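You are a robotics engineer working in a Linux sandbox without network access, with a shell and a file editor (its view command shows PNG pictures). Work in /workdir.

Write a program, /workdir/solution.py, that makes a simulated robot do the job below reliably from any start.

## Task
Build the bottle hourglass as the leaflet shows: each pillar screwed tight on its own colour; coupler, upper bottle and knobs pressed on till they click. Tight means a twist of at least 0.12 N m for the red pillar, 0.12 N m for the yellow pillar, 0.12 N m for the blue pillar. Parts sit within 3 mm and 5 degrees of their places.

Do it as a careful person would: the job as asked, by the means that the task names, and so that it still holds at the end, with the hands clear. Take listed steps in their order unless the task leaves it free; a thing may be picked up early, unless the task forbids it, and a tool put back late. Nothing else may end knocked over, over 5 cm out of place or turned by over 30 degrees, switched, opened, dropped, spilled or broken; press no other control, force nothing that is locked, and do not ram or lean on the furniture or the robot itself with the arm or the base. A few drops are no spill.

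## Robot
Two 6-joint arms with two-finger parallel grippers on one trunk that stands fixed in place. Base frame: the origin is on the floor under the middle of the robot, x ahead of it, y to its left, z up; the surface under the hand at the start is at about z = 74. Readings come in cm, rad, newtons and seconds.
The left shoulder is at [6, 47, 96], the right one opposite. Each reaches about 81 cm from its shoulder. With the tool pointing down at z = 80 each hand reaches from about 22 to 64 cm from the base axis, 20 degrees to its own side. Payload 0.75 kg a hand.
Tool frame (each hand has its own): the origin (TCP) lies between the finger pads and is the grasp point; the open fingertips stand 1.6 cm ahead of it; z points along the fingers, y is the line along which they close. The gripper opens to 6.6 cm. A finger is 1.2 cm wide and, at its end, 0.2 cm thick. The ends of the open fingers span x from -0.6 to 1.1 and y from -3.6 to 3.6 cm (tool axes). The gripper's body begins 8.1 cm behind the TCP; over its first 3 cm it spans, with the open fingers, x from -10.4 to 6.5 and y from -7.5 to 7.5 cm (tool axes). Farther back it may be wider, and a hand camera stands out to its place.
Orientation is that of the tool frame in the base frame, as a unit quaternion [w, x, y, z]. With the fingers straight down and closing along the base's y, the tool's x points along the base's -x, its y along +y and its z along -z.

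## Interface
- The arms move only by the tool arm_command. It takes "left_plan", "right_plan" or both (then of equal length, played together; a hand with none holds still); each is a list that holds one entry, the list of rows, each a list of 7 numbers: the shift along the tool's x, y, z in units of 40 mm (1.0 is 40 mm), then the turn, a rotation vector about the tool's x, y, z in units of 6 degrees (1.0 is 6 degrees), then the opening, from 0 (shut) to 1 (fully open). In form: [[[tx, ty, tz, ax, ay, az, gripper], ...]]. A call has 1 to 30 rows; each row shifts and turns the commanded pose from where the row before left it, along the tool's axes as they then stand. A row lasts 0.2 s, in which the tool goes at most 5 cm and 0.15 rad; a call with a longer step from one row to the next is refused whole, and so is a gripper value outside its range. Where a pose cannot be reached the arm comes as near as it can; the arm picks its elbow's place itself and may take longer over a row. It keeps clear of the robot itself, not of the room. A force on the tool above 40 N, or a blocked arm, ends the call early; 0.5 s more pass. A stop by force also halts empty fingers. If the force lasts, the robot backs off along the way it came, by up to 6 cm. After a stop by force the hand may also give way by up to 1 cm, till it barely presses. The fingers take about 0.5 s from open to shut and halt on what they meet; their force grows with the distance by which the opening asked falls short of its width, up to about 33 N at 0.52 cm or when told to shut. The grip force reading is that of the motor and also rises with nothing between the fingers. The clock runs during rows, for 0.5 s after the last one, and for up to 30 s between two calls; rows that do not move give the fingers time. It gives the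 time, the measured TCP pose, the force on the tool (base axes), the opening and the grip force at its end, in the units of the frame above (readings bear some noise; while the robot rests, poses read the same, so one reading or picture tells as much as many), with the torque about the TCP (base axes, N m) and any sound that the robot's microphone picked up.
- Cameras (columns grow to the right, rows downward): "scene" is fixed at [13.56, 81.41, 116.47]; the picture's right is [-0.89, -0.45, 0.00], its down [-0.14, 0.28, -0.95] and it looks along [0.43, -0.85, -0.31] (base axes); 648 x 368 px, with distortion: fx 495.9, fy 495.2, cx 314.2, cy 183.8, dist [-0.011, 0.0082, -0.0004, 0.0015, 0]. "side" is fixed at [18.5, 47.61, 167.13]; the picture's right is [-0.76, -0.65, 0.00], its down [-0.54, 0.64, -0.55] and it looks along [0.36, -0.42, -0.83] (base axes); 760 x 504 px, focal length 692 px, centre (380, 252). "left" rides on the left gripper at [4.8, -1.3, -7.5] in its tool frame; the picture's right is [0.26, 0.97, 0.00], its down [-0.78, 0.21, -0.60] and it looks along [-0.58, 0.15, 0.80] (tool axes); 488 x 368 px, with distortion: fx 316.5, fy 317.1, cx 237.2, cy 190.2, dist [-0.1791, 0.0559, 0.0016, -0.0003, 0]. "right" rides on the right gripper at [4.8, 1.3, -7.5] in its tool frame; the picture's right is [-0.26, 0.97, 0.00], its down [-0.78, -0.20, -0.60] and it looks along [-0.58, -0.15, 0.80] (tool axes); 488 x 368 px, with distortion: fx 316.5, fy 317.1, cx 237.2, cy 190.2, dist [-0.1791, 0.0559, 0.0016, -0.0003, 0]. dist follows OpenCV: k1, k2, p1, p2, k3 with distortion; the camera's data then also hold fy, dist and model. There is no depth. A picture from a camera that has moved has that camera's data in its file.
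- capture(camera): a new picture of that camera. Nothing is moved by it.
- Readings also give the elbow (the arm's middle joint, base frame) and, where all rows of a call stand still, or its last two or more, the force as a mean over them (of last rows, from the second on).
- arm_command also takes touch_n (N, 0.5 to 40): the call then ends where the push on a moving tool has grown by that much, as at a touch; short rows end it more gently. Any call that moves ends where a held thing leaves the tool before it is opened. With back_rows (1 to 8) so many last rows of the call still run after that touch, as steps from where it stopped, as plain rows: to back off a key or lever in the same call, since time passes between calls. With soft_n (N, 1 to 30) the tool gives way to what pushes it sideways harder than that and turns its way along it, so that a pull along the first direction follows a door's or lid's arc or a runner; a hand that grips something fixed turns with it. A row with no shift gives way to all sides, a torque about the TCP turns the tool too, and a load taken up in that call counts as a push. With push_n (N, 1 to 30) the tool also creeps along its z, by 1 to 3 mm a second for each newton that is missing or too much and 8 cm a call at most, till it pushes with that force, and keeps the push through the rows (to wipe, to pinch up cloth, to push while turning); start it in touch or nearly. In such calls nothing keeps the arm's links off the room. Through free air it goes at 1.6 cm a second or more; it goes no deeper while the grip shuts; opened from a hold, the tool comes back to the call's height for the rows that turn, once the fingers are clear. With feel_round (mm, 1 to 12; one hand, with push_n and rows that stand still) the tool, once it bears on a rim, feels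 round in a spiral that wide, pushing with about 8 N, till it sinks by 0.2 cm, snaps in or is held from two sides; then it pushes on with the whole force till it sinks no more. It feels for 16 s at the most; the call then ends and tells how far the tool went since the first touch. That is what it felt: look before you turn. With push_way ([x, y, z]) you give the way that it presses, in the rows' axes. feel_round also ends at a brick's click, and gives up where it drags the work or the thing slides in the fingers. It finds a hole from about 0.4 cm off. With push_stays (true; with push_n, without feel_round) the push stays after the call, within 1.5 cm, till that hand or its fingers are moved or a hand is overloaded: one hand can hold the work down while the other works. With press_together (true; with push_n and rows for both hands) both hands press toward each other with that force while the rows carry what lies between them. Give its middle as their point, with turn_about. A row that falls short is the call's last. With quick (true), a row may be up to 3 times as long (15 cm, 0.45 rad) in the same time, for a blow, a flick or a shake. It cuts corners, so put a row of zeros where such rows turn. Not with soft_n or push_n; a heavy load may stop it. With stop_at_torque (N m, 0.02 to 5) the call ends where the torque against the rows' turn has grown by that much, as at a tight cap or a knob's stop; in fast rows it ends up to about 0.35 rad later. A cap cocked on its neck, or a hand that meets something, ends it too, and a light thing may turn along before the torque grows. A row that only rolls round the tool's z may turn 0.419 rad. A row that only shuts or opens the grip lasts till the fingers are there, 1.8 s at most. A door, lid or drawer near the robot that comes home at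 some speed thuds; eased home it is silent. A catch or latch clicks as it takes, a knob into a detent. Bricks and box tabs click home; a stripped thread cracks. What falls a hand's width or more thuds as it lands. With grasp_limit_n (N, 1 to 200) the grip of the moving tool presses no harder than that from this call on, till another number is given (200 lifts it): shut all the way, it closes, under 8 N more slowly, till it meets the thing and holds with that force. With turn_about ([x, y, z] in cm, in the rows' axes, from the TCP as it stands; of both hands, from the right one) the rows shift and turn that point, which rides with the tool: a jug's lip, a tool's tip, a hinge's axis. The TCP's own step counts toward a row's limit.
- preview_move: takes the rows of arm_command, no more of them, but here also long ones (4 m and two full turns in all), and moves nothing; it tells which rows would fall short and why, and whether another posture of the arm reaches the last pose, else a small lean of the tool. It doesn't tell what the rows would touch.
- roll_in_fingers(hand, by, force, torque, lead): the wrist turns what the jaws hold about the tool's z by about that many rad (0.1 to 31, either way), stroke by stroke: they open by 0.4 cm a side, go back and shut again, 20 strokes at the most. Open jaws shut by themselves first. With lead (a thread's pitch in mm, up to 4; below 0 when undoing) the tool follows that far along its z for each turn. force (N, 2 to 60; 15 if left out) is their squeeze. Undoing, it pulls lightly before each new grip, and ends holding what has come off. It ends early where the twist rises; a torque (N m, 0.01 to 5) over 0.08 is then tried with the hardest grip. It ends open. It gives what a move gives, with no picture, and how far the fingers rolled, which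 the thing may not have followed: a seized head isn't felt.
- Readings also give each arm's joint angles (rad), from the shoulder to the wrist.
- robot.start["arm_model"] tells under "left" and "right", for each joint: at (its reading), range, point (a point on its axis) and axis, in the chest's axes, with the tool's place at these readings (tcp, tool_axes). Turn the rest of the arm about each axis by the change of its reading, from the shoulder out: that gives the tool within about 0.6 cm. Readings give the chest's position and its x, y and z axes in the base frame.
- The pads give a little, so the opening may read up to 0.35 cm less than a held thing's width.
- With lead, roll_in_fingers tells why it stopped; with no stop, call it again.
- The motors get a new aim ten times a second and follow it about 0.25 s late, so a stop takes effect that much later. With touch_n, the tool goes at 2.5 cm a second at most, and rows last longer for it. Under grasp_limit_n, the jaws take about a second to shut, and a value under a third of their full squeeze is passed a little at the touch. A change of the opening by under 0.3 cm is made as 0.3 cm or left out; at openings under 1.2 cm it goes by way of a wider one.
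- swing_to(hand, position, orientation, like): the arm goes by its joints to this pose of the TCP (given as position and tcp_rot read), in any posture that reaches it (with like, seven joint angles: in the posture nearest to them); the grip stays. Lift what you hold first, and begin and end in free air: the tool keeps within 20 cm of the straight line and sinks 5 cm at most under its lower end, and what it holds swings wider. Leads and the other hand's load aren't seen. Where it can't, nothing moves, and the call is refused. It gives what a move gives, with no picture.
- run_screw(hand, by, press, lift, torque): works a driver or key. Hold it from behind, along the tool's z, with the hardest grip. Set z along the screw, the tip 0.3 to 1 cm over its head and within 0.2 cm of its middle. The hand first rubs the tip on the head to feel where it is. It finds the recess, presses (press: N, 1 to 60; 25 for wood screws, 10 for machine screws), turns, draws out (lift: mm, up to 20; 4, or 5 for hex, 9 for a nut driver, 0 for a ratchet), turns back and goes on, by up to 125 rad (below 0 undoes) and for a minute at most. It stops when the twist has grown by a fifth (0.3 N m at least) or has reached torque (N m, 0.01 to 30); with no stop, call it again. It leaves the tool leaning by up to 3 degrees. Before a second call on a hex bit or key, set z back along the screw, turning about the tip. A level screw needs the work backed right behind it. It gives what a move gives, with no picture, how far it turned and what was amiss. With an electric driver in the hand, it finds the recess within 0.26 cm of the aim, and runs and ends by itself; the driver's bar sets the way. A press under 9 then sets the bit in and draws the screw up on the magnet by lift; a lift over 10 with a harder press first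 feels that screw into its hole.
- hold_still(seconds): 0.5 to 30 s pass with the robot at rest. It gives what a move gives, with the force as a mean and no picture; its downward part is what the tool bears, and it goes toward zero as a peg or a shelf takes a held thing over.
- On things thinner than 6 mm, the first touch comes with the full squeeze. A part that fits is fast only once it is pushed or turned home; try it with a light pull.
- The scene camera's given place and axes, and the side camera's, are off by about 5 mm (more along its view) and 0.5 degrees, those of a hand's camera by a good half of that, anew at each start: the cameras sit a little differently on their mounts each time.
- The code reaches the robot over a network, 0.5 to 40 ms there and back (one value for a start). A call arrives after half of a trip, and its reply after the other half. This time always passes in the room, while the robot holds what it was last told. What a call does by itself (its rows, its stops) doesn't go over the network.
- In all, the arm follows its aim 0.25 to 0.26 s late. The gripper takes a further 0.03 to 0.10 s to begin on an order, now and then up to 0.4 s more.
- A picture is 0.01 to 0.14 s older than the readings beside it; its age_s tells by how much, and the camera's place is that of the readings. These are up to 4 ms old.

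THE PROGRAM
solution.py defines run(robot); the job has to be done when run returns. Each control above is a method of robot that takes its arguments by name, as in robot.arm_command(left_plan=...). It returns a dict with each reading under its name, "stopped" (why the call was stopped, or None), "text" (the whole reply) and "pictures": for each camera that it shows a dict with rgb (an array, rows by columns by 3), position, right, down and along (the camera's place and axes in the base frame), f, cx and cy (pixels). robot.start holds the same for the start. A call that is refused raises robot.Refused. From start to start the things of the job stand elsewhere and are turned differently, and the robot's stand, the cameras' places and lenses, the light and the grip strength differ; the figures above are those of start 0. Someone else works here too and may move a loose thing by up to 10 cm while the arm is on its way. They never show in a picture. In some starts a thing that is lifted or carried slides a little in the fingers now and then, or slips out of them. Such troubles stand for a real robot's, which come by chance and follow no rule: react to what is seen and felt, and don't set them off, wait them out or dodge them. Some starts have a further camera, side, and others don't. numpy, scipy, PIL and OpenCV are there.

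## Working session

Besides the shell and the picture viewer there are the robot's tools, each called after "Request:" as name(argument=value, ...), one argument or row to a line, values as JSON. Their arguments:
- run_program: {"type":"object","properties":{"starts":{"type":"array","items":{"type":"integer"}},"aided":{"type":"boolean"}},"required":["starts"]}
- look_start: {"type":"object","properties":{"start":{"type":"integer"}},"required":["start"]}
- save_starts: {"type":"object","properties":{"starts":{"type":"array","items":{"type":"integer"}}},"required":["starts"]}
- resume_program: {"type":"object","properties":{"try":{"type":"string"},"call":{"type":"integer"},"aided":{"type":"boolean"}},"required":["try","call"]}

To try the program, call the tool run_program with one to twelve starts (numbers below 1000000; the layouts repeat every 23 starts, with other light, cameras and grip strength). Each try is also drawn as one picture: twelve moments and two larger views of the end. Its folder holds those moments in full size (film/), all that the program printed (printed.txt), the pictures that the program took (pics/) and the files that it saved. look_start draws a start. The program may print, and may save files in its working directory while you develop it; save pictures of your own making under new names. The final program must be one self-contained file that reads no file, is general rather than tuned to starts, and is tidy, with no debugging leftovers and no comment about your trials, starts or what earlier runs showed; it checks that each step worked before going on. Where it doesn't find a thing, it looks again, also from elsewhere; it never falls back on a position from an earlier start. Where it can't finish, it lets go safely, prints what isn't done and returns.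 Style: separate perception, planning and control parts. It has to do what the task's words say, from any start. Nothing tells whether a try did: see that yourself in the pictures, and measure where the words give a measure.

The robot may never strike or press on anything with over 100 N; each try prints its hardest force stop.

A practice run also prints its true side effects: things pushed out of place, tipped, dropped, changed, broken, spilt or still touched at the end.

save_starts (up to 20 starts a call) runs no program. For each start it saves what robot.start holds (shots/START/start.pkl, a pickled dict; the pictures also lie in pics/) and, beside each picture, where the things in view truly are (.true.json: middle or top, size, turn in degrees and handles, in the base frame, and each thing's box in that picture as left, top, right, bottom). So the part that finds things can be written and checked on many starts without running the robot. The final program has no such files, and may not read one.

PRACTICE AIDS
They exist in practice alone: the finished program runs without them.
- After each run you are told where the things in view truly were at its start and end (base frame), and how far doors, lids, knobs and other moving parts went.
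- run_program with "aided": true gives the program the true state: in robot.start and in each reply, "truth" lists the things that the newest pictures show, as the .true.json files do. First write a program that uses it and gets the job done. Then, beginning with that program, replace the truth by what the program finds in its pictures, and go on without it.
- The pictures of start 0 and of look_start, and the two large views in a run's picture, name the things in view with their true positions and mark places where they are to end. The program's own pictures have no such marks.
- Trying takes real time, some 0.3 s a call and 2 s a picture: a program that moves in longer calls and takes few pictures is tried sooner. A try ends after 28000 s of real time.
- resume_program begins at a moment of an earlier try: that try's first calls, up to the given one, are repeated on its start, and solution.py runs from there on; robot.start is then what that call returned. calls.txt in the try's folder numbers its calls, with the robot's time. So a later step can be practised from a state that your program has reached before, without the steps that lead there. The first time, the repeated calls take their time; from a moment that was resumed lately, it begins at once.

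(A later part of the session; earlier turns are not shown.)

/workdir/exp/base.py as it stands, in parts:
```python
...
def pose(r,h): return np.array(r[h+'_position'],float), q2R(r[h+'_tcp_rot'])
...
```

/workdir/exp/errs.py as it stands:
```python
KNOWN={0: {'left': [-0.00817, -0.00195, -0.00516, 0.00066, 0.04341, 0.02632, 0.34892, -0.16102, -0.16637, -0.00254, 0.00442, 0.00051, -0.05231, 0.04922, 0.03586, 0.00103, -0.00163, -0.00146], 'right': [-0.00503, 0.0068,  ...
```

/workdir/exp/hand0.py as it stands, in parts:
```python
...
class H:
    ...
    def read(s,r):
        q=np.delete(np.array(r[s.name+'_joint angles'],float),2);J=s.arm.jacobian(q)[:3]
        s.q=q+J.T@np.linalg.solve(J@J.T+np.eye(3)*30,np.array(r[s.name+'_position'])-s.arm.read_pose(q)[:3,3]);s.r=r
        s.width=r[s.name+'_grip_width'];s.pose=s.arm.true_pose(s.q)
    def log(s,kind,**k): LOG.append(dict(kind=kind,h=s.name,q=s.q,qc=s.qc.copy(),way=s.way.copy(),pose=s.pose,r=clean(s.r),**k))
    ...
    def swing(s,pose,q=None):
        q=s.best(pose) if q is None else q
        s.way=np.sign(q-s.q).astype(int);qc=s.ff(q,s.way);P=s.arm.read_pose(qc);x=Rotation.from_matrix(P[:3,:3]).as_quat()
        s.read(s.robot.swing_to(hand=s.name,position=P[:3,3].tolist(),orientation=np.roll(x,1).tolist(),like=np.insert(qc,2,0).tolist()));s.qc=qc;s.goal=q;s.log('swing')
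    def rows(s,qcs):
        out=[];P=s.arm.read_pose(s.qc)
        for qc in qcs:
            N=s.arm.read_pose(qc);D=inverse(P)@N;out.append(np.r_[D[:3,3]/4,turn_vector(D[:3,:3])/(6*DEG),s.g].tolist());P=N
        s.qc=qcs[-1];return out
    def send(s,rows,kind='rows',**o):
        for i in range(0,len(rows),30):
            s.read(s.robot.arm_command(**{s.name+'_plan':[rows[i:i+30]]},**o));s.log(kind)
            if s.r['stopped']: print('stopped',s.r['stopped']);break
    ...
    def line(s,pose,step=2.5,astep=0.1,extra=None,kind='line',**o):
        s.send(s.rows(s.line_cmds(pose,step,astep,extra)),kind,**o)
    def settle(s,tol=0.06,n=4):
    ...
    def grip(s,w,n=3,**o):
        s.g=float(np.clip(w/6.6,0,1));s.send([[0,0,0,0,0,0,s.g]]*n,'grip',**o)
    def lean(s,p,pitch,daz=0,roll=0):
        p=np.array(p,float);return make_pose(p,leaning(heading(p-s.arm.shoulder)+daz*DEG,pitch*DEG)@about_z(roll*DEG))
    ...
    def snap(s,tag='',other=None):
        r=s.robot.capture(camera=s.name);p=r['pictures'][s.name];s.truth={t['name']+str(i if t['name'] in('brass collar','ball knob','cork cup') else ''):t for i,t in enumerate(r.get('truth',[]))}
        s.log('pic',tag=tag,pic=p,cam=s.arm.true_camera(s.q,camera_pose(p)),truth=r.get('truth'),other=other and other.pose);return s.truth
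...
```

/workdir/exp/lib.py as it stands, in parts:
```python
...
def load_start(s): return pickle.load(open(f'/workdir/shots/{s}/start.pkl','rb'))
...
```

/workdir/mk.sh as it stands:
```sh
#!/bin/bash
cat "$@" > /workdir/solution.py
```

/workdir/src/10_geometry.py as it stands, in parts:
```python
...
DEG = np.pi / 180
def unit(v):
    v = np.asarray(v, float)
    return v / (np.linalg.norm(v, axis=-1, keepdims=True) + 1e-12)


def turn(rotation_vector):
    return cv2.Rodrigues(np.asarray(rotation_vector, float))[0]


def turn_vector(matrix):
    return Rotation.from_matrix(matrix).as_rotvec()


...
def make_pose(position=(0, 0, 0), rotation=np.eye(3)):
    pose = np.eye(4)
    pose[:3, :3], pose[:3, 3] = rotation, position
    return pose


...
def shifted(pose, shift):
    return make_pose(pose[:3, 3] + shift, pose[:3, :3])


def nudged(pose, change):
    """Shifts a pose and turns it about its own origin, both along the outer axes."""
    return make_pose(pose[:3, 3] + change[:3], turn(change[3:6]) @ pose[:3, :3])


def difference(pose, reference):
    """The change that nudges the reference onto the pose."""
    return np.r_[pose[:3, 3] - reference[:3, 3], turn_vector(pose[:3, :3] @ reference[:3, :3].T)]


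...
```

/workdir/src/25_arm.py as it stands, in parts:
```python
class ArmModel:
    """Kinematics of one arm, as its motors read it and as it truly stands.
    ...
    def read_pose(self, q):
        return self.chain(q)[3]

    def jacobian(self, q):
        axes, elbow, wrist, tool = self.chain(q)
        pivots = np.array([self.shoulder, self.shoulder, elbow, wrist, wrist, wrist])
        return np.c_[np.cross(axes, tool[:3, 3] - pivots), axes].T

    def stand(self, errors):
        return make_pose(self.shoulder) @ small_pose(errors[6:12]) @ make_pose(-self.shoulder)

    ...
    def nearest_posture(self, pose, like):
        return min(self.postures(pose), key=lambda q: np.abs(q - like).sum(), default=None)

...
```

View /workdir/v/a.png

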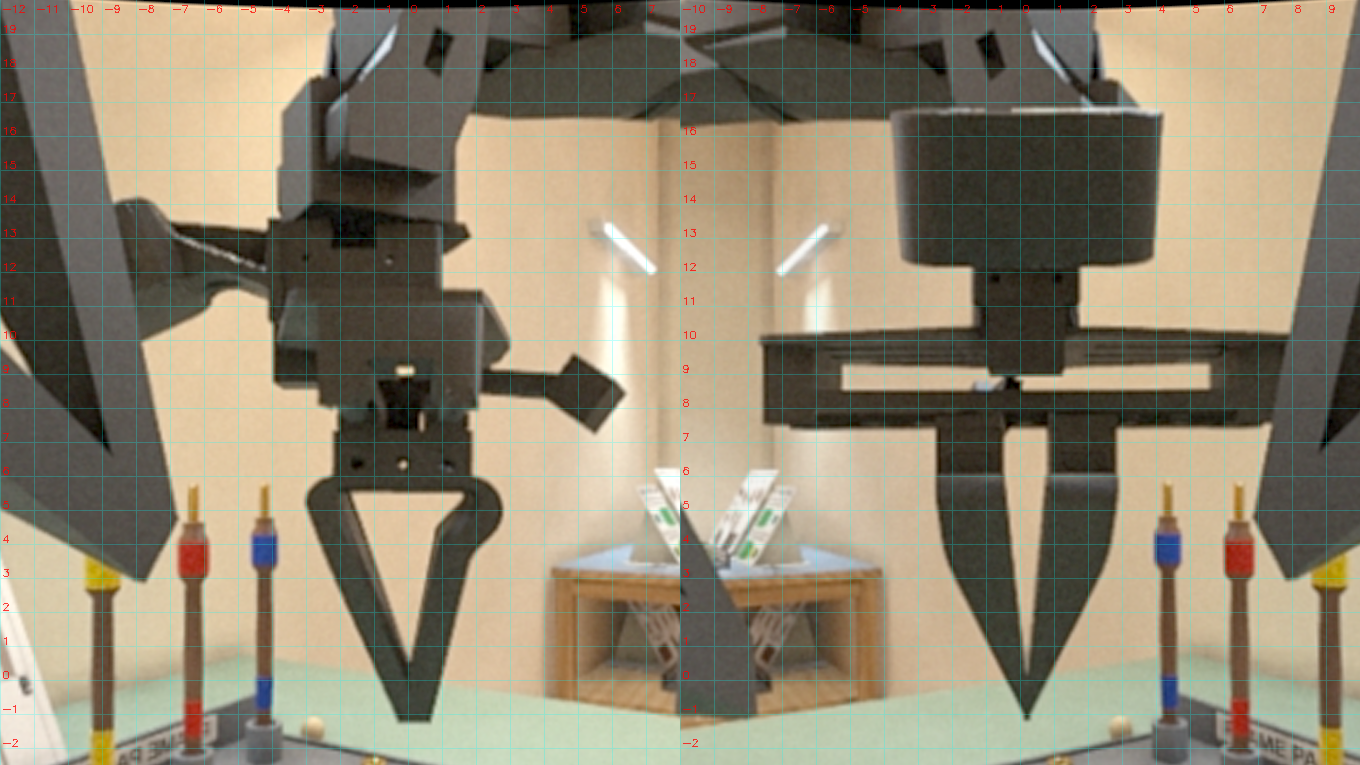

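```bash
cd /workdir
cat > exp/e5.py <<'EOF'
START=0
def job(robot,L,R):
    L.swing(L.lean([28,40,105],60))
    R.grip(0)
    T=R.lean([33,0,95],35,15);R.swing(T);R.line(shifted(T,[0,0,-2]))
    for j in (0,1,2,4):
        st=(0.002,0.003,0.003,0,0.002)[j]
        for sgn,n in ((1,7 if j!=1 else 12),(-1,9 if j!=1 else 12)):
            for k in range(n):
                qc=R.qc.copy();qc[j]+=sgn*st;R.send(R.rows([qc]),'j%d'%j)
    for k in range(4): R.send([[0,0,0,0,0,0,0]],'zero')
    # drag the foot
    f=np.array([48.5,-2,76.2]);R0=R.lean(f,68)[:3,:3];T=make_pose(f-R0[:,2]*1.55,R0)
    R.swing(shifted(T,[0,0,6]));R.line(shifted(T,[0,0,0.8]));print(R.settle());print(R.snap()['hourglass foot'])
    R.line(shifted(T,[0,0,-0.3]),kind='drag');print(R.pose[:3,3]-T[:3,3]);R.line(shifted(T,[0,0,-0.7]),kind='drag');print(R.pose[:3,3]-T[:3,3]);R.snap()
    for k in range(1,5):
        R.line(shifted(T,np.array([-18.5,3,0])*k/4+[0,0,-0.7]),step=0.6,kind='drag');t=R.snap().get('hourglass foot');print(R.pose[:3,3]+R0[:,2]*1.55,R.r['right_wrist_force'],t and (t['centre'],t['yaw']))
    R.line(shifted(R.pose,[0,0,8]));R.snap()
EOF
./mk.sh src/00* src/10* src/25* exp/errs.py exp/hand0.py exp/e5.py
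python3 - <<'EOF'
import json,numpy as np
for s in range(23):
    T={}
    for c in ('side','scene','left','right'):
        try:
            for t in json.load(open(f'/workdir/shots/{s}/pics/000_{c}.true.json'))['things']: T[(t['name'],tuple(t['centre']))]=t
        except FileNotFoundError: pass
    g=lambda n:[(round(k[1][0]),round(k[1][1])) for k in T if n in k[0]]
    print(s,'foot',g('foot'),'yp',g('yellow'),'yoke',g('yoke'),'small',sorted(g('collar')+g('knob')),'cup',g('cup'),'sand',g('sand'),'emp',g('empty'),'cpl',g('coupler'))
EOF
```

```text
0 foot [(48, -2)] yp [(65, 16)] yoke [(52, 18)] small [(39, 24), (52, 30), (56, 34), (59, 28), (60, 21), (65, 38)] cup [(56, -39), (44, -35)] sand [(58, -21)] emp [(61, -30)] cpl [(65, -36)]
1 foot [(46, -2)] yp [(65, 16)] yoke [(52, 18)] small [(39, 27), (47, 27), (53, 35), (57, 32), (62, 20), (62, 28)] cup [(49, -39), (41, -34)] sand [(56, -29)] emp [(58, -38)] cpl [(46, -23)]
2 foot [(47, -6)] yp [(65, 10)] yoke [(51, 12)] small [(42, 19), (47, 24), (53, 34), (55, 27), (57, 22), (61, 9)] cup [(45, -31), (41, -39)] sand [(56, -34)] emp [(50, -41)] cpl [(53, -27)]
3 foot [(50, -1)] yp [(65, 15)] yoke [(52, 18)] small [(34, 36), (39, 12), (49, 30), (54, 33), (60, 24), (68, 38)] cup [(47, -19), (40, -35)] sand [(60, -27)] emp [(43, -28)] cpl [(50, -27)]
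4 foot [(48, -7)] yp [(65, 11)] yoke [(52, 14)] small [(42, 5), (43, 14), (52, 22), (56, 5), (56, 29), (61, 23)] cup [(42, -30), (45, -40)] sand [(65, -26)] emp [(60, -35)] cpl [(54, -32)]
5 foot [(46, -2)] yp [(65, 16)] yoke [(52, 18)] small [(34, 28), (43, 18), (44, 38), (58, 28), (60, 16), (61, 35)] cup [(41, -31), (45, -39)] sand [(61, -26)] emp [(53, -37)] cpl [(53, -29)]
6 foot [(57, 1)] yp [(65, 16)] yoke [(52, 18)] small [(39, 22), (43, 18), (43, 26), (55, 29), (60, 17), (60, 34)] cup [(62, -21), (42, -30)] sand [(53, -22)] emp [(58, -36)] cpl [(49, -34)]
7 foot [(46, -11)] yp [(65, 6)] yoke [(52, 8)] small [(43, 13), (49, 25), (53, 18), (54, 28), (61, 11), (61, 16)] cup [(41, -26), (43, -44)] sand [(60, -36)] emp [(51, -43)] cpl [(51, -30)]
8 foot [(53, -7)] yp [(65, 11)] yoke [(52, 14)] small [(39, 20), (42, 8), (55, 29), (60, 27), (61, 39), (67, 38)] cup [(44, -32), (47, -40)] sand [(54, -41)] emp [(57, -27)] cpl [(37, -44)]
9 foot [(42, -1)] yp [(66, 18)] yoke [(52, 21)] small [(40, 23), (43, 36), (45, 17), (56, 33), (61, 32), (62, 25)] cup [(47, -28), (47, -37)] sand [(62, -20)] emp [(60, -28)] cpl [(54, -37)]
10 foot [(50, -2)] yp [(64, 17)] yoke [(51, 20)] small [(41, 21), (42, 13), (44, 28), (52, 35), (57, 30), (59, 22)] cup [(53, -22), (43, -35)] sand [(61, -25)] emp [(56, -39)] cpl [(63, -18)]
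11 foot [(47, -2)] yp [(65, 16)] yoke [(52, 18)] small [(39, 20), (40, 38), (47, 35), (54, 29), (63, 20), (68, 28)] cup [(46, -17), (41, -35)] sand [(58, -22)] emp [(61, -31)] cpl [(53, -31)]
12 foot [(48, 0)] yp [(65, 16)] yoke [(52, 18)] small [(39, 25), (39, 30), (47, 38), (61, 26), (65, 10), (67, 28)] cup [(39, -18), (43, -32)] sand [(54, -34)] emp [(50, -17)] cpl [(40, -26)]
13 foot [(49, -5)] yp [(65, 11)] yoke [(52, 14)] small [(39, 29), (42, 15), (51, 33), (52, 26), (58, 28), (62, 15)] cup [(46, -22), (44, -40)] sand [(60, -23)] emp [(61, -32)] cpl [(52, -36)]
14 foot [(49, -3)] yp [(65, 16)] yoke [(52, 18)] small [(42, 39), (50, 30), (50, 37), (58, 28), (59, 32), (60, 22)] cup [(50, -38), (42, -35)] sand [(57, -21)] emp [(49, -20)] cpl [(63, -28)]
15 foot [(48, -5)] yp [(70, 11)] yoke [(57, 14)] small [(44, 25), (50, 33), (60, 29), (61, 22), (64, 30), (66, 20)] cup [(56, -21), (47, -37)] sand [(65, -28)] emp [(61, -37)] cpl [(53, -40)]
16 foot [(56, -1)] yp [(64, 16)] yoke [(51, 18)] small [(51, 38), (54, 30), (58, 35), (59, 20), (61, 25), (63, 43)] cup [(56, -17), (46, -34)] sand [(64, -20)] emp [(61, -30)] cpl [(36, -17)]
17 foot [(49, 1)] yp [(65, 16)] yoke [(52, 18)] small [(43, 22), (56, 32), (60, 18), (61, 27), (61, 33), (61, 44)] cup [(50, -13), (47, -32)] sand [(46, -24)] emp [(58, -30)] cpl [(66, -26)]
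18 foot [(53, -3)] yp [(65, 15)] yoke [(52, 17)] small [(40, 30), (40, 38), (44, 18), (55, 27), (57, 33), (62, 28)] cup [(51, -36), (41, -38)] sand [(55, -24)] emp [(47, -27)] cpl [(62, -29)]
19 foot [(47, -8)] yp [(61, 9)] yoke [(48, 13)] small [(39, 17), (44, 29), (49, 30), (51, 24), (57, 25), (64, 21)] cup [(40, -26), (46, -41)] sand [(60, -30)] emp [(56, -40)] cpl [(55, -26)]
20 foot [(46, 0)] yp [(62, 18)] yoke [(48, 21)] small [(39, 17), (40, 24), (41, 38), (44, 32), (54, 36), (62, 12)] cup [(48, -24), (45, -38)] sand [(57, -24)] emp [(57, -34)] cpl [(65, -26)]
21 foot [(55, 1)] yp [(65, 16)] yoke [(52, 18)] small [(40, 10), (40, 38), (43, 21), (53, 38), (60, 21), (62, 28)] cup [(39, -14), (45, -30)] sand [(56, -17)] emp [(62, -32)] cpl [(55, -32)]
22 foot [(55, -4)] yp [(71, 15)] yoke [(57, 17)] small [(45, 22), (47, 38), (48, 12), (52, 34), (61, 26), (66, 18)] cup [(52, -19), (45, -37)] sand [(58, -28)] emp [(63, -34)] cpl [(50, -26)]
```

Request:
run_program(
  starts=[0],
  aided=true,
)

```text
start 0: the program ran to its end; ended at 78 s after 100 calls; force stops 0; side effects: none; picture: runs/008_start0/film.png
truly, at the start (base frame, cm): hourglass foot middle [48.5, -2.0, 75.1], turned -175.0 degrees; brass collar middle [55.7, 34.2, 75.0], turned -33.0 degrees; brass collar middle [52.1, 29.6, 75.0], turned 156.0 degrees; brass collar middle [59.3, 28.3, 75.0], turned 40.0 degrees; three-armed yoke middle [51.6, 18.5, 76.0], turned 90.0 degrees; cork cup middle [56.2, -39.0, 75.7], turned 158.0 degrees; cork cup middle [44.2, -34.7, 75.7], turned -88.0 degrees; sand-filled mini bottle middle [58.0, -21.0, 79.1], turned -74.0 degrees; red pillar middle [65.0, 24.0, 86.0], turned -90.0 degrees; ball knob middle [60.5, 20.6, 75.7],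 turned -84.0 degrees; yellow pillar middle [65.0, 16.0, 86.0], turned -90.0 degrees; ball knob middle [39.0, 24.1, 75.1], turned 58.0 degrees; blue pillar middle [65.0, 32.0, 86.0], turned -90.0 degrees; ball knob middle [64.8, 38.4, 75.1], turned -118.0 degrees; neck coupler middle [64.7, -35.6, 76.1], turned -172.0 degrees; empty mini bottle middle [60.6, -29.7, 79.1], turned -83.0 degrees
truly, at the end (base frame, cm): hourglass foot middle [31.7, 0.3, 75.1], turned -174.0 degrees; brass collar middle [55.7, 34.2, 75.0], turned -33.0 degrees; brass collar middle [52.1, 29.6, 75.0], turned 156.0 degrees; brass collar middle [59.3, 28.3, 75.0], turned 40.0 degrees; three-armed yoke middle [51.6, 18.5, 76.0], turned 90.0 degrees; cork cup middle [56.2, -39.0, 75.7], turned 158.0 degrees; cork cup middle [44.2, -34.7, 75.7], turned -88.0 degrees; sand-filled mini bottle middle [58.0, -21.0, 79.1], turned -74.0 degrees; red pillar middle [65.0, 24.0, 86.0], turned -90.0 degrees; ball knob middle [60.5, 20.6, 75.7], turned -84.0 degrees; yellow pillar middle [65.0, 16.0, 86.0], turned -90.0 degrees; ball knob middle [39.0, 24.1, 75.1], turned 58.0 degrees; blue pillar middle [65.0, 32.0, 86.0], turned -90.0 degrees; ball knob middle [64.8, 38.4, 75.1], turned -118.0 degrees; empty mini bottle middle [60.6, -29.7, 79.1], turned -83.0 degrees; frame parts tray middle [55.5, 24.0, 76.1], turned -90.0 degrees
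[0.16, 0.26, 0.24, 0.23, 0.06]
{'name': 'hourglass foot', 'centre': [48.5, -2.0, 75.1], 'size': [15.4, 15.6, 2.2], 'yaw': -175.0, 'tilt': 0, 'foot_top_z': [74.0, 76.2]}
[0.11 0.17 0.09]
[ 0.13  0.29 -0.03]
[45.43 -1.76 76.44] [11.6, 7.8, -1.9] ([45.5, -2.3, 75.1], -176.0)
[41.08 -0.89 76.5 ] [10.5, 7.1, -1.4] ([41.1, -1.6, 75.1], -175.0)
[36.65 -0.18 76.47] [9.2, 4.2, 0.3] ([36.7, -0.8, 75.1], -175.0)
[32.07  0.8  76.51] [7.6, 6.4, -0.3] ([32.2, 0.2, 75.1], -174.0)
```

```bash
cd /workdir && cat > exp/a5.py <<'EOF'
exec(open('exp/lib.py').read())
np.set_printoptions(precision=1,suppress=True,linewidth=200,formatter={'float':lambda x:'%5.1f'%x})
LOG=pickle.load(open('runs/008_start0/log.pkl','rb'))
arm=ArmModel('right',load_start(0))
E=[e for e in LOG if e['kind'][0] in 'jz']
q0=E[0]['q'];c0=E[0]['qc'];print(q0)
p0=np.array(E[0]['r']['right_position'])
for e in E:
    j=int(e['kind'][1]) if e['kind'][0]=='j' else 0
    print(e['kind'],'%5.1f'%((e['qc']-c0)[j]*1e3),(e['q']-q0)*1e3,(np.array(e['r']['right_position'])-p0)*10)
EOF
python3 exp/a5.py
```

```text
[  0.9   0.3   1.9   1.5   0.3  -1.8]
j0   0.0 [  0.0   0.0   0.0   0.0   0.0   0.0] [  0.0   0.0   0.0]
j0   2.0 [  0.3   0.0   4.5  22.8   0.3 -21.0] [ -0.5  -0.2  -0.5]
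j0   4.0 [  0.1   0.1   6.4  29.8  -1.8 -24.0] [ -0.2  -0.6  -1.0]
j0   6.0 [  0.1   0.2   6.5  32.8  -2.8 -28.0] [  0.0  -0.6  -1.0]
j0   8.0 [  0.5   0.8   6.3  16.8  -2.8 -21.0] [ -0.5  -1.0  -2.1]
j0  10.0 [  2.3   0.5   7.1  12.0  -3.3 -14.0] [ -1.5  -0.9  -2.5]
j0  12.0 [  3.6   0.4   7.6  13.9  -4.8 -14.0] [ -1.9  -0.7  -2.6]
j0  10.0 [  5.3   1.3   7.9   1.9  -1.6  -7.0] [ -3.6  -0.6  -3.7]
j0   8.0 [  4.9   1.6   7.8   1.9   0.1  -7.0] [ -3.7  -0.6  -3.8]
j0   6.0 [  4.9   2.3   6.7   1.8   4.2  -7.0] [ -4.3  -0.1  -3.6]
j0   4.0 [  5.3   2.3   7.3   7.0   0.1  -7.0] [ -3.7  -0.2  -3.7]
j0   2.0 [  3.8   2.2   7.4  -2.0   0.6   0.0] [ -3.3  -0.9  -4.1]
j0   0.0 [  0.9   2.1   7.6   9.9   2.0 -14.0] [ -2.0  -1.2  -3.5]
j0  -2.0 [ -0.6   3.1   7.0  23.0   1.9 -26.0] [ -0.9  -1.0  -3.1]
j0  -4.0 [ -4.7   2.7   7.8  20.9   4.5 -24.0] [  0.4  -2.2  -3.2]
j0  -6.0 [ -4.8   2.6   8.1  20.8   4.5 -24.0] [  0.4  -2.3  -3.3]
j1   3.0 [ -4.8   2.8   8.3  25.8   4.4 -26.0] [  0.5  -2.2  -3.2]
j1   6.0 [ -5.3   3.6   8.2  29.8   4.1 -30.0] [  0.9  -2.2  -3.4]
j1   9.0 [ -4.7   7.3   8.1   2.9   0.2  -4.0] [  0.7  -3.3  -6.9]
j1  12.0 [ -5.2  11.3   8.3  11.8   0.1  -7.0] [  1.0  -3.3  -8.7]
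j1  15.0 [ -5.6  12.7   8.3  27.8   0.0 -24.0] [  1.5  -2.9  -8.6]
j1  18.0 [ -4.6  15.8   9.1  43.8  -1.7 -40.0] [  1.5  -2.5  -9.8]
j1  21.0 [ -5.3  20.1   9.0  11.9   0.2 -12.0] [  0.7  -3.8 -13.7]
j1  24.0 [ -5.4  21.3   9.3  18.8   0.0 -16.0] [  0.8  -3.7 -14.1]
j1  27.0 [ -5.3  26.3   8.3  31.0   0.0 -28.0] [  1.1  -3.2 -15.8]
j1  30.0 [ -5.2  27.7   9.7  22.8  -1.8 -28.0] [  0.9  -4.0 -17.6]
j1  33.0 [ -5.6  30.1   9.3  11.8  -2.0 -10.0] [  0.9  -4.5 -19.3]
j1  36.0 [ -5.6  33.2   9.8  22.8  -2.8 -16.0] [  1.1  -4.4 -20.6]
j1  33.0 [ -5.5  33.6   9.6  15.8  -2.9 -14.0] [  0.9  -4.6 -21.1]
j1  30.0 [ -6.0  33.5  10.1   1.7  -3.0   0.0] [  0.8  -5.4 -22.0]
j1  27.0 [ -5.4  33.6   9.9   8.7   2.4  -4.0] [ -0.3  -4.6 -21.4]
j1  24.0 [ -5.5  33.6   9.9   6.7   2.3  -4.0] [ -0.3  -4.7 -21.5]
j1  21.0 [ -5.5  33.4  10.1  13.7   0.2 -10.0] [  0.2  -4.6 -21.2]
j1  18.0 [ -5.7  33.7  10.0  11.7   0.1 -10.0] [  0.3  -4.7 -21.4]
j1  15.0 [ -5.6  33.7   9.9  13.7   0.1 -16.0] [  0.3  -4.6 -21.3]
j1  12.0 [ -5.7  33.4  10.4  11.7   0.2 -16.0] [  0.2  -4.8 -21.4]
j1   9.0 [ -5.8  30.8  10.5  29.9  -0.0 -28.0] [  0.8  -4.1 -19.1]
j1   6.0 [ -6.0  28.8  10.9  22.9  -0.0 -23.0] [  0.7  -4.4 -18.5]
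j1   3.0 [ -6.5  22.3  10.8   6.9   0.4  -5.0] [  0.7  -4.8 -15.8]
j1   0.0 [ -6.6  19.4  11.1  -7.1   0.4  10.0] [  0.5  -5.3 -15.1]
j2   3.0 [ -6.4  18.5  11.2  -0.2   0.6   5.0] [  0.5  -5.0 -14.3]
j2   6.0 [ -6.9  18.7  11.7  20.8   0.5 -17.0] [  1.1  -4.5 -13.5]
j2   9.0 [ -6.8  18.5  14.5  30.9   0.4 -30.0] [  0.8  -4.8 -13.9]
j2  12.0 [ -6.6  18.1  14.9   6.9   0.6  -9.0] [  0.1  -5.7 -15.1]
j2  15.0 [ -7.1  17.8  16.9   9.7   2.3  -9.0] [ -0.3  -6.1 -15.5]
j2  18.0 [ -7.3  18.2  22.1  27.8   2.0 -28.0] [ -0.7  -6.8 -16.7]
j2  21.0 [ -6.4  17.5  23.5   2.8   2.5  -7.0] [ -2.0  -7.8 -18.2]
j2  18.0 [ -6.8  16.8  24.1  13.7  -1.5 -10.0] [ -0.9  -7.9 -17.6]
j2  15.0 [ -6.9  16.7  24.1   2.7  -1.5  -4.0] [ -1.1  -8.3 -18.1]
j2  12.0 [ -6.8  16.6  23.6  -4.2  -1.5   2.0] [ -1.2  -8.4 -18.2]
j2   9.0 [ -7.5  17.1  23.2  16.8   4.1 -19.0] [ -1.4  -7.4 -17.1]
j2   6.0 [ -7.2  16.8  23.1   9.9   4.3 -14.0] [ -1.7  -7.5 -17.2]
j2   3.0 [ -7.2  17.1  22.6  29.9   5.1 -24.0] [ -1.3  -6.6 -16.1]
j2   0.0 [ -7.2  16.9  22.2  15.8   5.3 -14.0] [ -1.6  -7.0 -16.6]
j2  -3.0 [ -7.4  16.2  18.7   9.8  -3.0  -5.0] [  0.6  -6.9 -15.5]
j2  -6.0 [ -7.5  16.4  13.3  27.8  -5.1 -24.0] [  2.4  -5.1 -12.7]
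j4   2.0 [ -7.6  16.4  13.0  37.9  -5.1 -31.0] [  2.7  -4.7 -12.1]
j4   4.0 [ -7.5  15.5  12.5   4.9   4.0  -5.0] [  0.4  -5.1 -12.8]
j4   6.0 [ -7.6  15.5  11.9   4.7   4.1  -5.0] [  0.5  -5.0 -12.6]
j4   8.0 [ -7.6  16.0  10.9  22.9   6.9 -17.0] [  0.5  -3.9 -11.4]
j4  10.0 [ -7.2  15.9  10.5  22.9   7.0 -17.0] [  0.4  -3.7 -11.2]
j4  12.0 [ -7.4  15.6  10.4  22.9   7.0 -17.0] [  0.5  -3.7 -11.0]
j4  14.0 [ -7.4  14.7  10.9  22.9   7.2 -17.0] [  0.4  -3.8 -10.7]
j4  12.0 [ -7.3  14.7  10.6  22.9   7.2 -17.0] [  0.4  -3.7 -10.6]
j4  10.0 [ -7.2  14.4  10.5  20.9   6.9 -17.0] [  0.4  -3.7 -10.5]
j4   8.0 [ -7.2  14.4  10.1  15.7   7.2 -16.0] [  0.3  -3.8 -10.6]
j4   6.0 [ -7.2  14.3   9.7  15.8   7.1 -16.0] [  0.4  -3.7 -10.4]
j4   4.0 [ -7.5  13.4  10.0  18.7   9.2 -16.0] [  0.2  -3.6  -9.8]
j4   2.0 [ -7.7  13.3   9.9  18.7   9.1 -16.0] [  0.3  -3.6  -9.7]
j4   0.0 [ -7.9  13.9   9.5  15.8  -2.1 -16.0] [  2.5  -4.4 -10.4]
j4  -2.0 [ -7.9  13.7   9.5  15.8  -2.0 -16.0] [  2.5  -4.4 -10.3]
j4  -4.0 [ -7.9  13.6   9.1  15.8  -2.1 -16.0] [  2.6  -4.3 -10.1]
zero  -6.0 [ -8.1  13.6   8.9  15.7  -2.0 -16.0] [  2.7  -4.3 -10.0]
zero  -6.0 [ -7.9  13.8   8.3  15.8  -2.1 -16.0] [  2.7  -4.1  -9.9]
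zero  -6.0 [ -8.2  13.8   8.1  15.9  -1.5 -16.0] [  2.8  -4.1  -9.8]
zero  -6.0 [ -8.2  13.6   8.1  15.8  -1.5 -16.0] [  2.8  -4.1  -9.7]
```

```bash
cd /workdir && cat > exp/a6.py <<'EOF'
exec(open('exp/lib.py').read())
LOG=pickle.load(open('runs/008_start0/log.pkl','rb'))
arm=ArmModel('right',load_start(0))
E=[e for e in LOG if e['kind'][0] in 'jz']
def orth(M): u,_,vt=np.linalg.svd(M);return u@vt
def gs(z,x): z=unit(z);x=unit(x-z*(x@z));return np.c_[x,np.cross(z,x),z]
def rnd(v,s): return np.round(v/s)*s
H={}
for s in (0.001,0.002,0.005,0.01,0.02):
    H['quat',s]=lambda R,s=s:Rotation.from_quat(rnd(Rotation.from_matrix(R).as_quat(),s)).as_matrix()
    H['rv',s]=lambda R,s=s:turn(rnd(turn_vector(R),s))
    H['mat',s]=lambda R,s=s:orth(rnd(R,s))
    H['zx',s]=lambda R,s=s:gs(rnd(R[:,2],s),rnd(R[:,0],s))
    H['zy',s]=lambda R,s=s:gs(rnd(R[:,2],s),np.cross(rnd(R[:,1],s),rnd(R[:,2],s)))
for s in (0.005,0.01,0.02,0.1*DEG,0.5*DEG,DEG):
  for o in ('xyz','XYZ','ZYZ','ZXZ','yxz'):
    H[o,s]=lambda R,s=s,o=o:Rotation.from_euler(o,rnd(Rotation.from_matrix(R).as_euler(o),s)).as_matrix()
res=[]
for k,f in H.items():
  for ps in (1e-6,0.05,0.1):
    d=[]
    for e in E:
        P=arm.read_pose(e['qc']);q=arm.nearest_posture(make_pose(rnd(P[:3,3],ps),f(P[:3,:3])),e['qc']);d.append(e['q']-q)
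    res.append((np.std(d,0)[3]*1e3,k,ps,np.std(d,0)*1e3))
for r in sorted(res,key=lambda r:r[0])[:8]: print(r)
print(np.std([e['q']-e['qc'] for e in E],0)*1e3)
EOF
python3 exp/a6.py; sed -n 1,12p runs/008_start0/calls.txt | cut -c1-400
```

```text
(np.float64(9.899059135085722), ('rv', 0.001), 0.1, array([1.96, 8.09, 4.73, 9.9 , 3.04, 9.4 ]))
(np.float64(9.942646552305085), ('rv', 0.001), 1e-06, array([1.93, 8.16, 4.79, 9.94, 2.97, 9.13]))
(np.float64(10.106804621557897), ('rv', 0.001), 0.05, array([ 1.92,  8.17,  4.86, 10.11,  2.95,  9.41]))
(np.float64(10.244707909416947), ('mat', 0.002), 0.1, array([ 1.99,  8.08,  4.81, 10.24,  3.04,  9.63]))
(np.float64(10.261419957747831), ('rv', 0.002), 0.1, array([ 1.99,  8.09,  4.83, 10.26,  2.99,  9.71]))
(np.float64(10.264197994586894), ('rv', 0.005), 0.05, array([ 2.03,  8.24,  4.85, 10.26,  3.63,  9.86]))
(np.float64(10.282869470264943), ('rv', 0.005), 1e-06, array([ 2.05,  8.23,  4.8 , 10.28,  3.66,  9.82]))
(np.float64(10.30984154215137), ('xyz', 0.0017453292519943296), 0.1, array([ 2.03,  8.1 ,  4.76, 10.31,  3.01,  9.63]))
[ 1.96  8.15  4.85 10.18  2.87  9.28]
1 1.8 s swing_to
2 3.3 s arm_command
3 6.0 s swing_to
4 6.7 s arm_command
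5 7.3 s arm_command
6 8.1 s arm_command
7 8.8 s arm_command
8 9.4 s arm_command
9 10.2 s arm_command
10 10.9 s arm_command
11 11.6 s arm_command
12 12.3 s arm_command
```

```bash
cd /workdir && cat > exp/a6.py <<'EOF'
exec(open('exp/lib.py').read())
LOG=pickle.load(open('runs/008_start0/log.pkl','rb'))
arm=ArmModel('right',load_start(0))
E=[e for e in LOG if e['kind'][0] in 'jz']
P0=arm.read_pose(E[0]['qc']);Ji=np.linalg.inv(arm.jacobian(E[0]['qc']))
print(Ji[3:]); print(P0)
B=[];D=[];Q=[]
for e in E:
    P=arm.read_pose(e['qc']);d=np.linalg.solve(Ji[3:,3:],(e['q']-e['qc'])[3:]);B.append(difference(P,P0));D.append(d);Q.append(e['q']-e['qc'])
B=np.array(B);D=np.array(D);Q=np.array(Q)
W,Hh=1400,150;im=np.full((Hh*6,W,3),255,np.uint8)
def pl(row,y,c,s):
    pts=np.c_[np.arange(len(y))*15+20,row*Hh+Hh/2-y*s].astype(np.int32);cv2.polylines(im,[pts],False,c,1)
    for p in pts: cv2.circle(im,tuple(p),2,c,-1)
for k in range(3):
    m=B[:,3+k].mean();pl(k,(B[:,3+k]-m)*1e3,(0,0,255),3);pl(k,(B[:,3+k]+D[:,k]-D[:,k].mean()-m)*1e3,(0,0,0),3)
    pl(3+k,(Q[:,3+k]-Q[:,3+k].mean())*1e3,(255,0,0),3 if k!=1 else 8)
cv2.imwrite('v/a.png',im)
EOF
python3 exp/a6.py
```

```text
[[-0.04 -0.03 -0.08  4.43 -1.63 -0.99]
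 [ 0.02 -0.01  0.    0.42  0.71  1.11]
 [ 0.03  0.04  0.09 -4.31  2.27  0.18]]
[[-0.1  -0.98  0.17 32.46]
 [-0.56  0.2   0.8   0.87]
 [-0.82 -0.01 -0.57 93.26]
 [ 0.    0.    0.    1.  ]]
```

View /workdir/v/a.png

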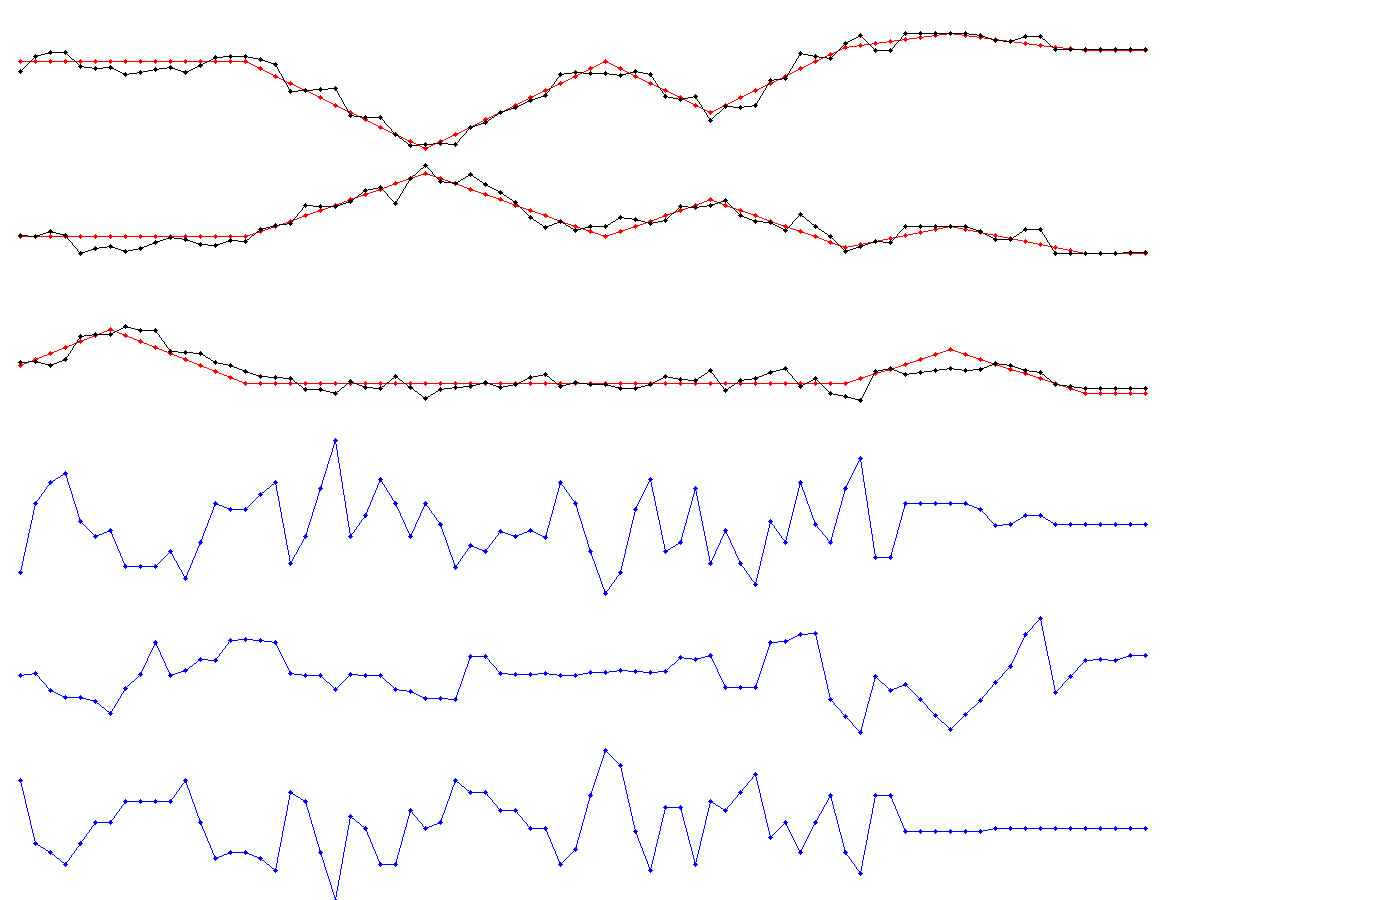

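```bash
cd /workdir && cat >> exp/a6.py <<'EOF'
Rs=[arm.read_pose(e['qc'])[:3,:3] for e in E]
reps={'quat':lambda R:Rotation.from_matrix(R).as_quat(canonical=True),'rv':turn_vector,'mat':lambda R:R.ravel()}
for o in ('xyz','XYZ','ZYZ','zxy','ZXY','xzy','XZY'): reps[o]=lambda R,o=o:Rotation.from_matrix(R).as_euler(o)
reps['rvdown']=lambda R:turn_vector(R@np.diag([-1,1,-1]));reps['rvdown2']=lambda R:turn_vector(np.diag([-1,1,-1])@R)
Dn=D-D.mean(0);out=[]
for n,f in reps.items():
    X=np.array([f(R) for R in Rs]);Y=np.array([f(turn(d)@R) for R,d in zip(Rs,Dn)])-X
    for i in range(X.shape[1]):
        best=(0,0)
        for s in np.geomspace(0.002,0.03,400):
            A=np.c_[np.sin(2*np.pi*X[:,i]/s),np.cos(2*np.pi*X[:,i]/s),np.ones(len(X))];c=np.linalg.lstsq(A,Y[:,i],rcond=None)[0]
            best=max(best,(1-np.var(Y[:,i]-A@c)/np.var(Y[:,i]),s))
        out.append((round(best[0],2),n,i,round(best[1],5),round(Y[:,i].std(),4),round(np.ptp(X[:,i]),3)))
for o in sorted(out)[::-1][:22]: print(*o)
EOF
python3 exp/a6.py | tail -22
```

```text
0.25 rvdown2 0 0.00584 0.0024 0.026
0.25 rvdown 0 0.00584 0.0024 0.026
0.24 zxy 2 0.00271 0.0036 0.043
0.22 quat 2 0.00217 0.0011 0.01
0.22 ZYZ 0 0.03 0.0026 0.024
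0.2 XZY 0 0.00731 0.013 0.096
0.18 xzy 2 0.00762 0.0035 0.036
0.18 XZY 2 0.01755 0.0121 0.132
0.17 mat 2 0.03 0.0021 0.02
0.17 XYZ 1 0.03 0.0021 0.021
0.15 rv 2 0.00301 0.0028 0.021
0.14 xzy 0 0.00946 0.0032 0.027
0.14 xyz 0 0.00228 1.2444 6.281
0.13 zxy 1 0.00275 0.002 0.04
0.12 xyz 2 0.0021 0.0053 0.039
0.12 mat 7 0.00416 0.0025 0.02
0.12 ZXY 1 0.00416 0.0025 0.02
0.11 zxy 0 0.01662 0.0049 0.036
0.11 xyz 1 0.00216 0.0021 0.041
0.11 rvdown2 2 0.02108 0.0034 0.018
0.11 rvdown 2 0.02108 0.0034 0.018
0.11 mat 6 0.00581 0.0012 0.024
```

```bash
cd /workdir && sed -i "s|^Dn=D-D.mean(0);out=\[\]|reps={'base':lambda R:turn_vector(R@Rs[0].T),'tool':lambda R:turn_vector(Rs[0].T@R)}\nDn=D-D.mean(0);out=[]|" exp/a6.py && cat >> exp/a6.py <<'EOF'
for e,b,d in list(zip(E,B,D))[14:42]: print(e['kind'],b[:3]*10,b[3:]*1e3,(b[3:]+d)*1e3, Rs[0].T@(b[3:]+d)*1e3,e['r']['right_joint angles'][4:])
EOF
python3 exp/a6.py | tail -34
```

```text
0.23 tool 0 0.03 0.0021 0.02
0.16 base 1 0.00449 0.0024 0.027
0.13 base 0 0.00335 0.0023 0.038
0.1 tool 2 0.00373 0.0031 0.022
0.1 tool 1 0.01006 0.0021 0.041
0.1 base 2 0.0081 0.0028 0.021
j0 [ 1.91 -1.06  0.  ] [ 0.  0. -4.] [-0.86 -3.89  1.74] [ 0.86  0.07 -4.26] [1.522, 0.346, -1.792]
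j0 [ 2.87 -1.59  0.  ] [ 0.  0. -6.] [-0.88 -3.92 -0.24] [ 2.49  0.09 -3.16] [1.522, 0.346, -1.792]
j1 [ 2.82 -1.66 -1.63] [-2.42  1.77 -6.  ] [-1.85 -0.13 -2.08] [1.97 1.81 0.78] [1.527, 0.346, -1.794]
j1 [ 2.76 -1.74 -3.26] [-4.85  3.54 -6.  ] [-3.59  1.2  -2.35] [1.63 3.78 1.71] [1.531, 0.346, -1.798]
j1 [ 2.71 -1.81 -4.88] [-7.27  5.31 -6.  ] [-12.54   2.07  -2.82] [ 2.44 12.73  1.18] [1.504, 0.342, -1.772]
j1 [ 2.65 -1.89 -6.51] [-9.69  7.08 -6.  ] [-12.27   7.91  -6.55] [ 2.18 13.66  8.05] [1.513, 0.342, -1.775]
j1 [ 2.59 -1.98 -8.14] [-12.11   8.84  -6.  ] [-11.78   7.72  -6.44] [ 2.14 13.14  7.92] [1.529, 0.342, -1.792]
j1 [ 2.52 -2.06 -9.76] [-14.54  10.61  -6.  ] [-11.6    7.49  -7.69] [ 3.28 12.93  8.47] [1.545, 0.34, -1.808]
j1 [  2.46  -2.16 -11.39] [-16.96  12.38  -6.  ] [-20.33   9.29  -3.67] [-0.13 21.8   6.17] [1.513, 0.342, -1.78]
j1 [  2.39  -2.25 -13.02] [-19.38  14.15  -6.  ] [-20.96  12.86  -5.62] [-0.47 23.14 10.04] [1.52, 0.342, -1.784]
j1 [  2.31  -2.35 -14.64] [-21.81  15.92  -6.  ] [-21.01  13.89  -6.03] [-0.71 23.39 11.09] [1.532, 0.342, -1.796]
j1 [  2.24  -2.45 -16.27] [-24.23  17.69  -6.  ] [-26.92   8.71  -1.95] [-0.53 28.13  3.61] [1.524, 0.34, -1.796]
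j1 [  2.16  -2.56 -17.89] [-26.65  19.46  -6.  ] [-30.35  16.79  -5.79] [-1.57 33.12 11.72] [1.513, 0.34, -1.778]
j1 [  2.07  -2.67 -19.52] [-29.08  21.23  -6.  ] [-30.07  21.33  -9.29] [-1.29 33.77 17.42] [1.524, 0.339, -1.784]
j1 [  2.16  -2.56 -17.89] [-26.65  19.46  -6.  ] [-29.84  16.05  -6.25] [-0.83 32.47 11.48] [1.517, 0.339, -1.782]
j1 [  2.24  -2.45 -16.27] [-24.23  17.69  -6.  ] [-30.18  15.16  -5.87] [-0.61 32.63 10.49] [1.503, 0.339, -1.768]
j1 [  2.31  -2.35 -14.64] [-21.81  15.92  -6.  ] [-24.32  18.1   -5.37] [-3.28 27.46 13.54] [1.51, 0.344, -1.772]
j1 [  2.39  -2.25 -13.02] [-19.38  14.15  -6.  ] [-22.63  14.85  -4.18] [-2.61 25.15 10.53] [1.508, 0.344, -1.772]
j1 [  2.46  -2.16 -11.39] [-16.96  12.38  -6.  ] [-19.31  12.28  -5.89] [-0.09 21.41 10.  ] [1.515, 0.342, -1.778]
j1 [ 2.52 -2.06 -9.76] [-14.54  10.61  -6.  ] [-17.64   8.99  -4.77] [ 0.66 19.12  7.  ] [1.513, 0.342, -1.778]
j1 [ 2.59 -1.98 -8.14] [-12.11   8.84  -6.  ] [-15.49   3.88  -2.52] [ 1.48 15.98  1.97] [1.515, 0.342, -1.784]
j1 [ 2.65 -1.89 -6.51] [-9.69  7.08 -6.  ] [-13.79   0.65  -1.24] [ 2.08 13.66 -1.07] [1.513, 0.342, -1.784]
j1 [ 2.71 -1.81 -4.88] [-7.27  5.31 -6.  ] [-6.86  2.49 -5.44] [3.77 7.27 3.97] [1.531, 0.342, -1.796]
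j1 [ 2.76 -1.74 -3.26] [-4.85  3.54 -6.  ] [-6.14 -0.42 -4.07] [4.21 5.98 0.97] [1.524, 0.342, -1.791]
j1 [ 2.82 -1.66 -1.63] [-2.42  1.77 -6.  ] [-6.34  0.79 -4.58] [3.96 6.42 2.2 ] [1.508, 0.342, -1.773]
j1 [ 2.87 -1.59  0.  ] [ 0.  0. -6.] [-6.47  0.78 -4.75] [4.12 6.55 2.26] [1.494, 0.342, -1.758]
j2 [ 2.35 -2.3  -1.17] [-2.42  1.77 -6.  ] [-7.15  3.76 -5.97] [3.51 7.82 5.24] [1.501, 0.342, -1.763]
j2 [ 1.82 -3.02 -2.34] [-4.85  3.54 -6.  ] [-5.75  3.12 -6.01] [3.76 6.31 4.98] [1.522, 0.342, -1.785]
```

```bash
cd /workdir && cat > exp/e6.py <<'EOF'
START=0
def job(robot,L,R):
    R.grip(0)
    T=R.lean([33,0,95],35,15);R.swing(T);R.line(shifted(T,[0,0,-2]))
    print(robot.preview_move(right_plan=[[[0.1,0,0,0.1,0,0,0]]])['text'][:600])
    def step(d,kind,swing=False):
        P=nudged(R.arm.read_pose(R.qc),np.array(d,float));qc=R.arm.nearest_posture(R.arm.stand(R.arm.errors)@P,R.qc-R.arm.errors[:6])+R.arm.errors[:6]
        if swing:
            x=Rotation.from_matrix(P[:3,:3]).as_quat();R.read(robot.swing_to(hand='right',position=P[:3,3].tolist(),orientation=np.roll(x,1).tolist(),like=np.insert(qc,2,0).tolist()));R.qc=qc;R.log(kind)
        else: R.send(R.rows([qc]),kind)
    for k in range(20): step([0,0,-0.04,0,0,0],'jz')
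    for k in range(20): step([0.04,0,0,0,0,0],'jx')
    for k in range(30): step([0,0,0,0.001,0,0],'jrx')
    for k in range(20): step([0,0,0,0,0,0.001],'jrz')
    for k in range(20): step([0,0,0,0.001,0,0],'jswing',True)
    for k in range(14): step([0,0,-0.04,0,0,0],'jswingz',True)
EOF
./mk.sh src/00* src/10* src/25* exp/errs.py exp/hand0.py exp/e6.py
```

```text
(no output)
```

Request:
run_program(
  starts=[0],
)

```text
start 0: the program ran to its end; ended at 92 s after 128 calls; force stops 0; side effects: none; picture: runs/009_start0/film.png
truly, at the start (base frame, cm): hourglass foot middle [48.5, -2.0, 75.1], turned -175.0 degrees; brass collar middle [55.7, 34.2, 75.0], turned -33.0 degrees; brass collar middle [52.1, 29.6, 75.0], turned 156.0 degrees; brass collar middle [59.3, 28.3, 75.0], turned 40.0 degrees; three-armed yoke middle [51.6, 18.5, 76.0], turned 90.0 degrees; cork cup middle [56.2, -39.0, 75.7], turned 158.0 degrees; cork cup middle [44.2, -34.7, 75.7], turned -88.0 degrees; sand-filled mini bottle middle [58.0, -21.0, 79.1], turned -74.0 degrees; red pillar middle [65.0, 24.0, 86.0], turned -90.0 degrees; ball knob middle [60.5, 20.6, 75.7], turned -84.0 degrees; yellow pillar middle [65.0, 16.0, 86.0], turned -90.0 degrees; ball knob middle [39.0, 24.1, 75.1], turned 58.0 degrees; blue pillar middle [65.0, 32.0, 86.0], turned -90.0 degrees; ball knob middle [64.8, 38.4, 75.1], turned -118.0 degrees; neck coupler middle [64.7, -35.6, 76.1], turned -172.0 degrees; empty mini bottle middle [60.6, -29.7, 79.1], turned -83.0 degrees
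truly, at the end (base frame, cm): hourglass foot middle [48.5, -2.0, 75.1], turned -175.0 degrees; brass collar middle [55.7, 34.2, 75.0], turned -33.0 degrees; brass collar middle [52.1, 29.6, 75.0], turned 156.0 degrees; brass collar middle [59.3, 28.3, 75.0], turned 40.0 degrees; three-armed yoke middle [51.6, 18.5, 76.0], turned 90.0 degrees; cork cup middle [56.2, -39.0, 75.7], turned 158.0 degrees; cork cup middle [44.2, -34.7, 75.7], turned -88.0 degrees; sand-filled mini bottle middle [58.0, -21.0, 79.1], turned -74.0 degrees; red pillar middle [65.0, 24.0, 86.0], turned -90.0 degrees; ball knob middle [60.5, 20.6, 75.7], turned -84.0 degrees; yellow pillar middle [65.0, 16.0, 86.0], turned -90.0 degrees; ball knob middle [39.0, 24.1, 75.1], turned 58.0 degrees; blue pillar middle [65.0, 32.0, 86.0], turned -90.0 degrees; ball knob middle [64.8, 38.4, 75.1], turned -118.0 degrees; empty mini bottle middle [60.6, -29.7, 79.1], turned -83.0 degrees; frame parts tray middle [55.5, 24.0, 76.1], turned -90.0 degrees
every row is in reach
```

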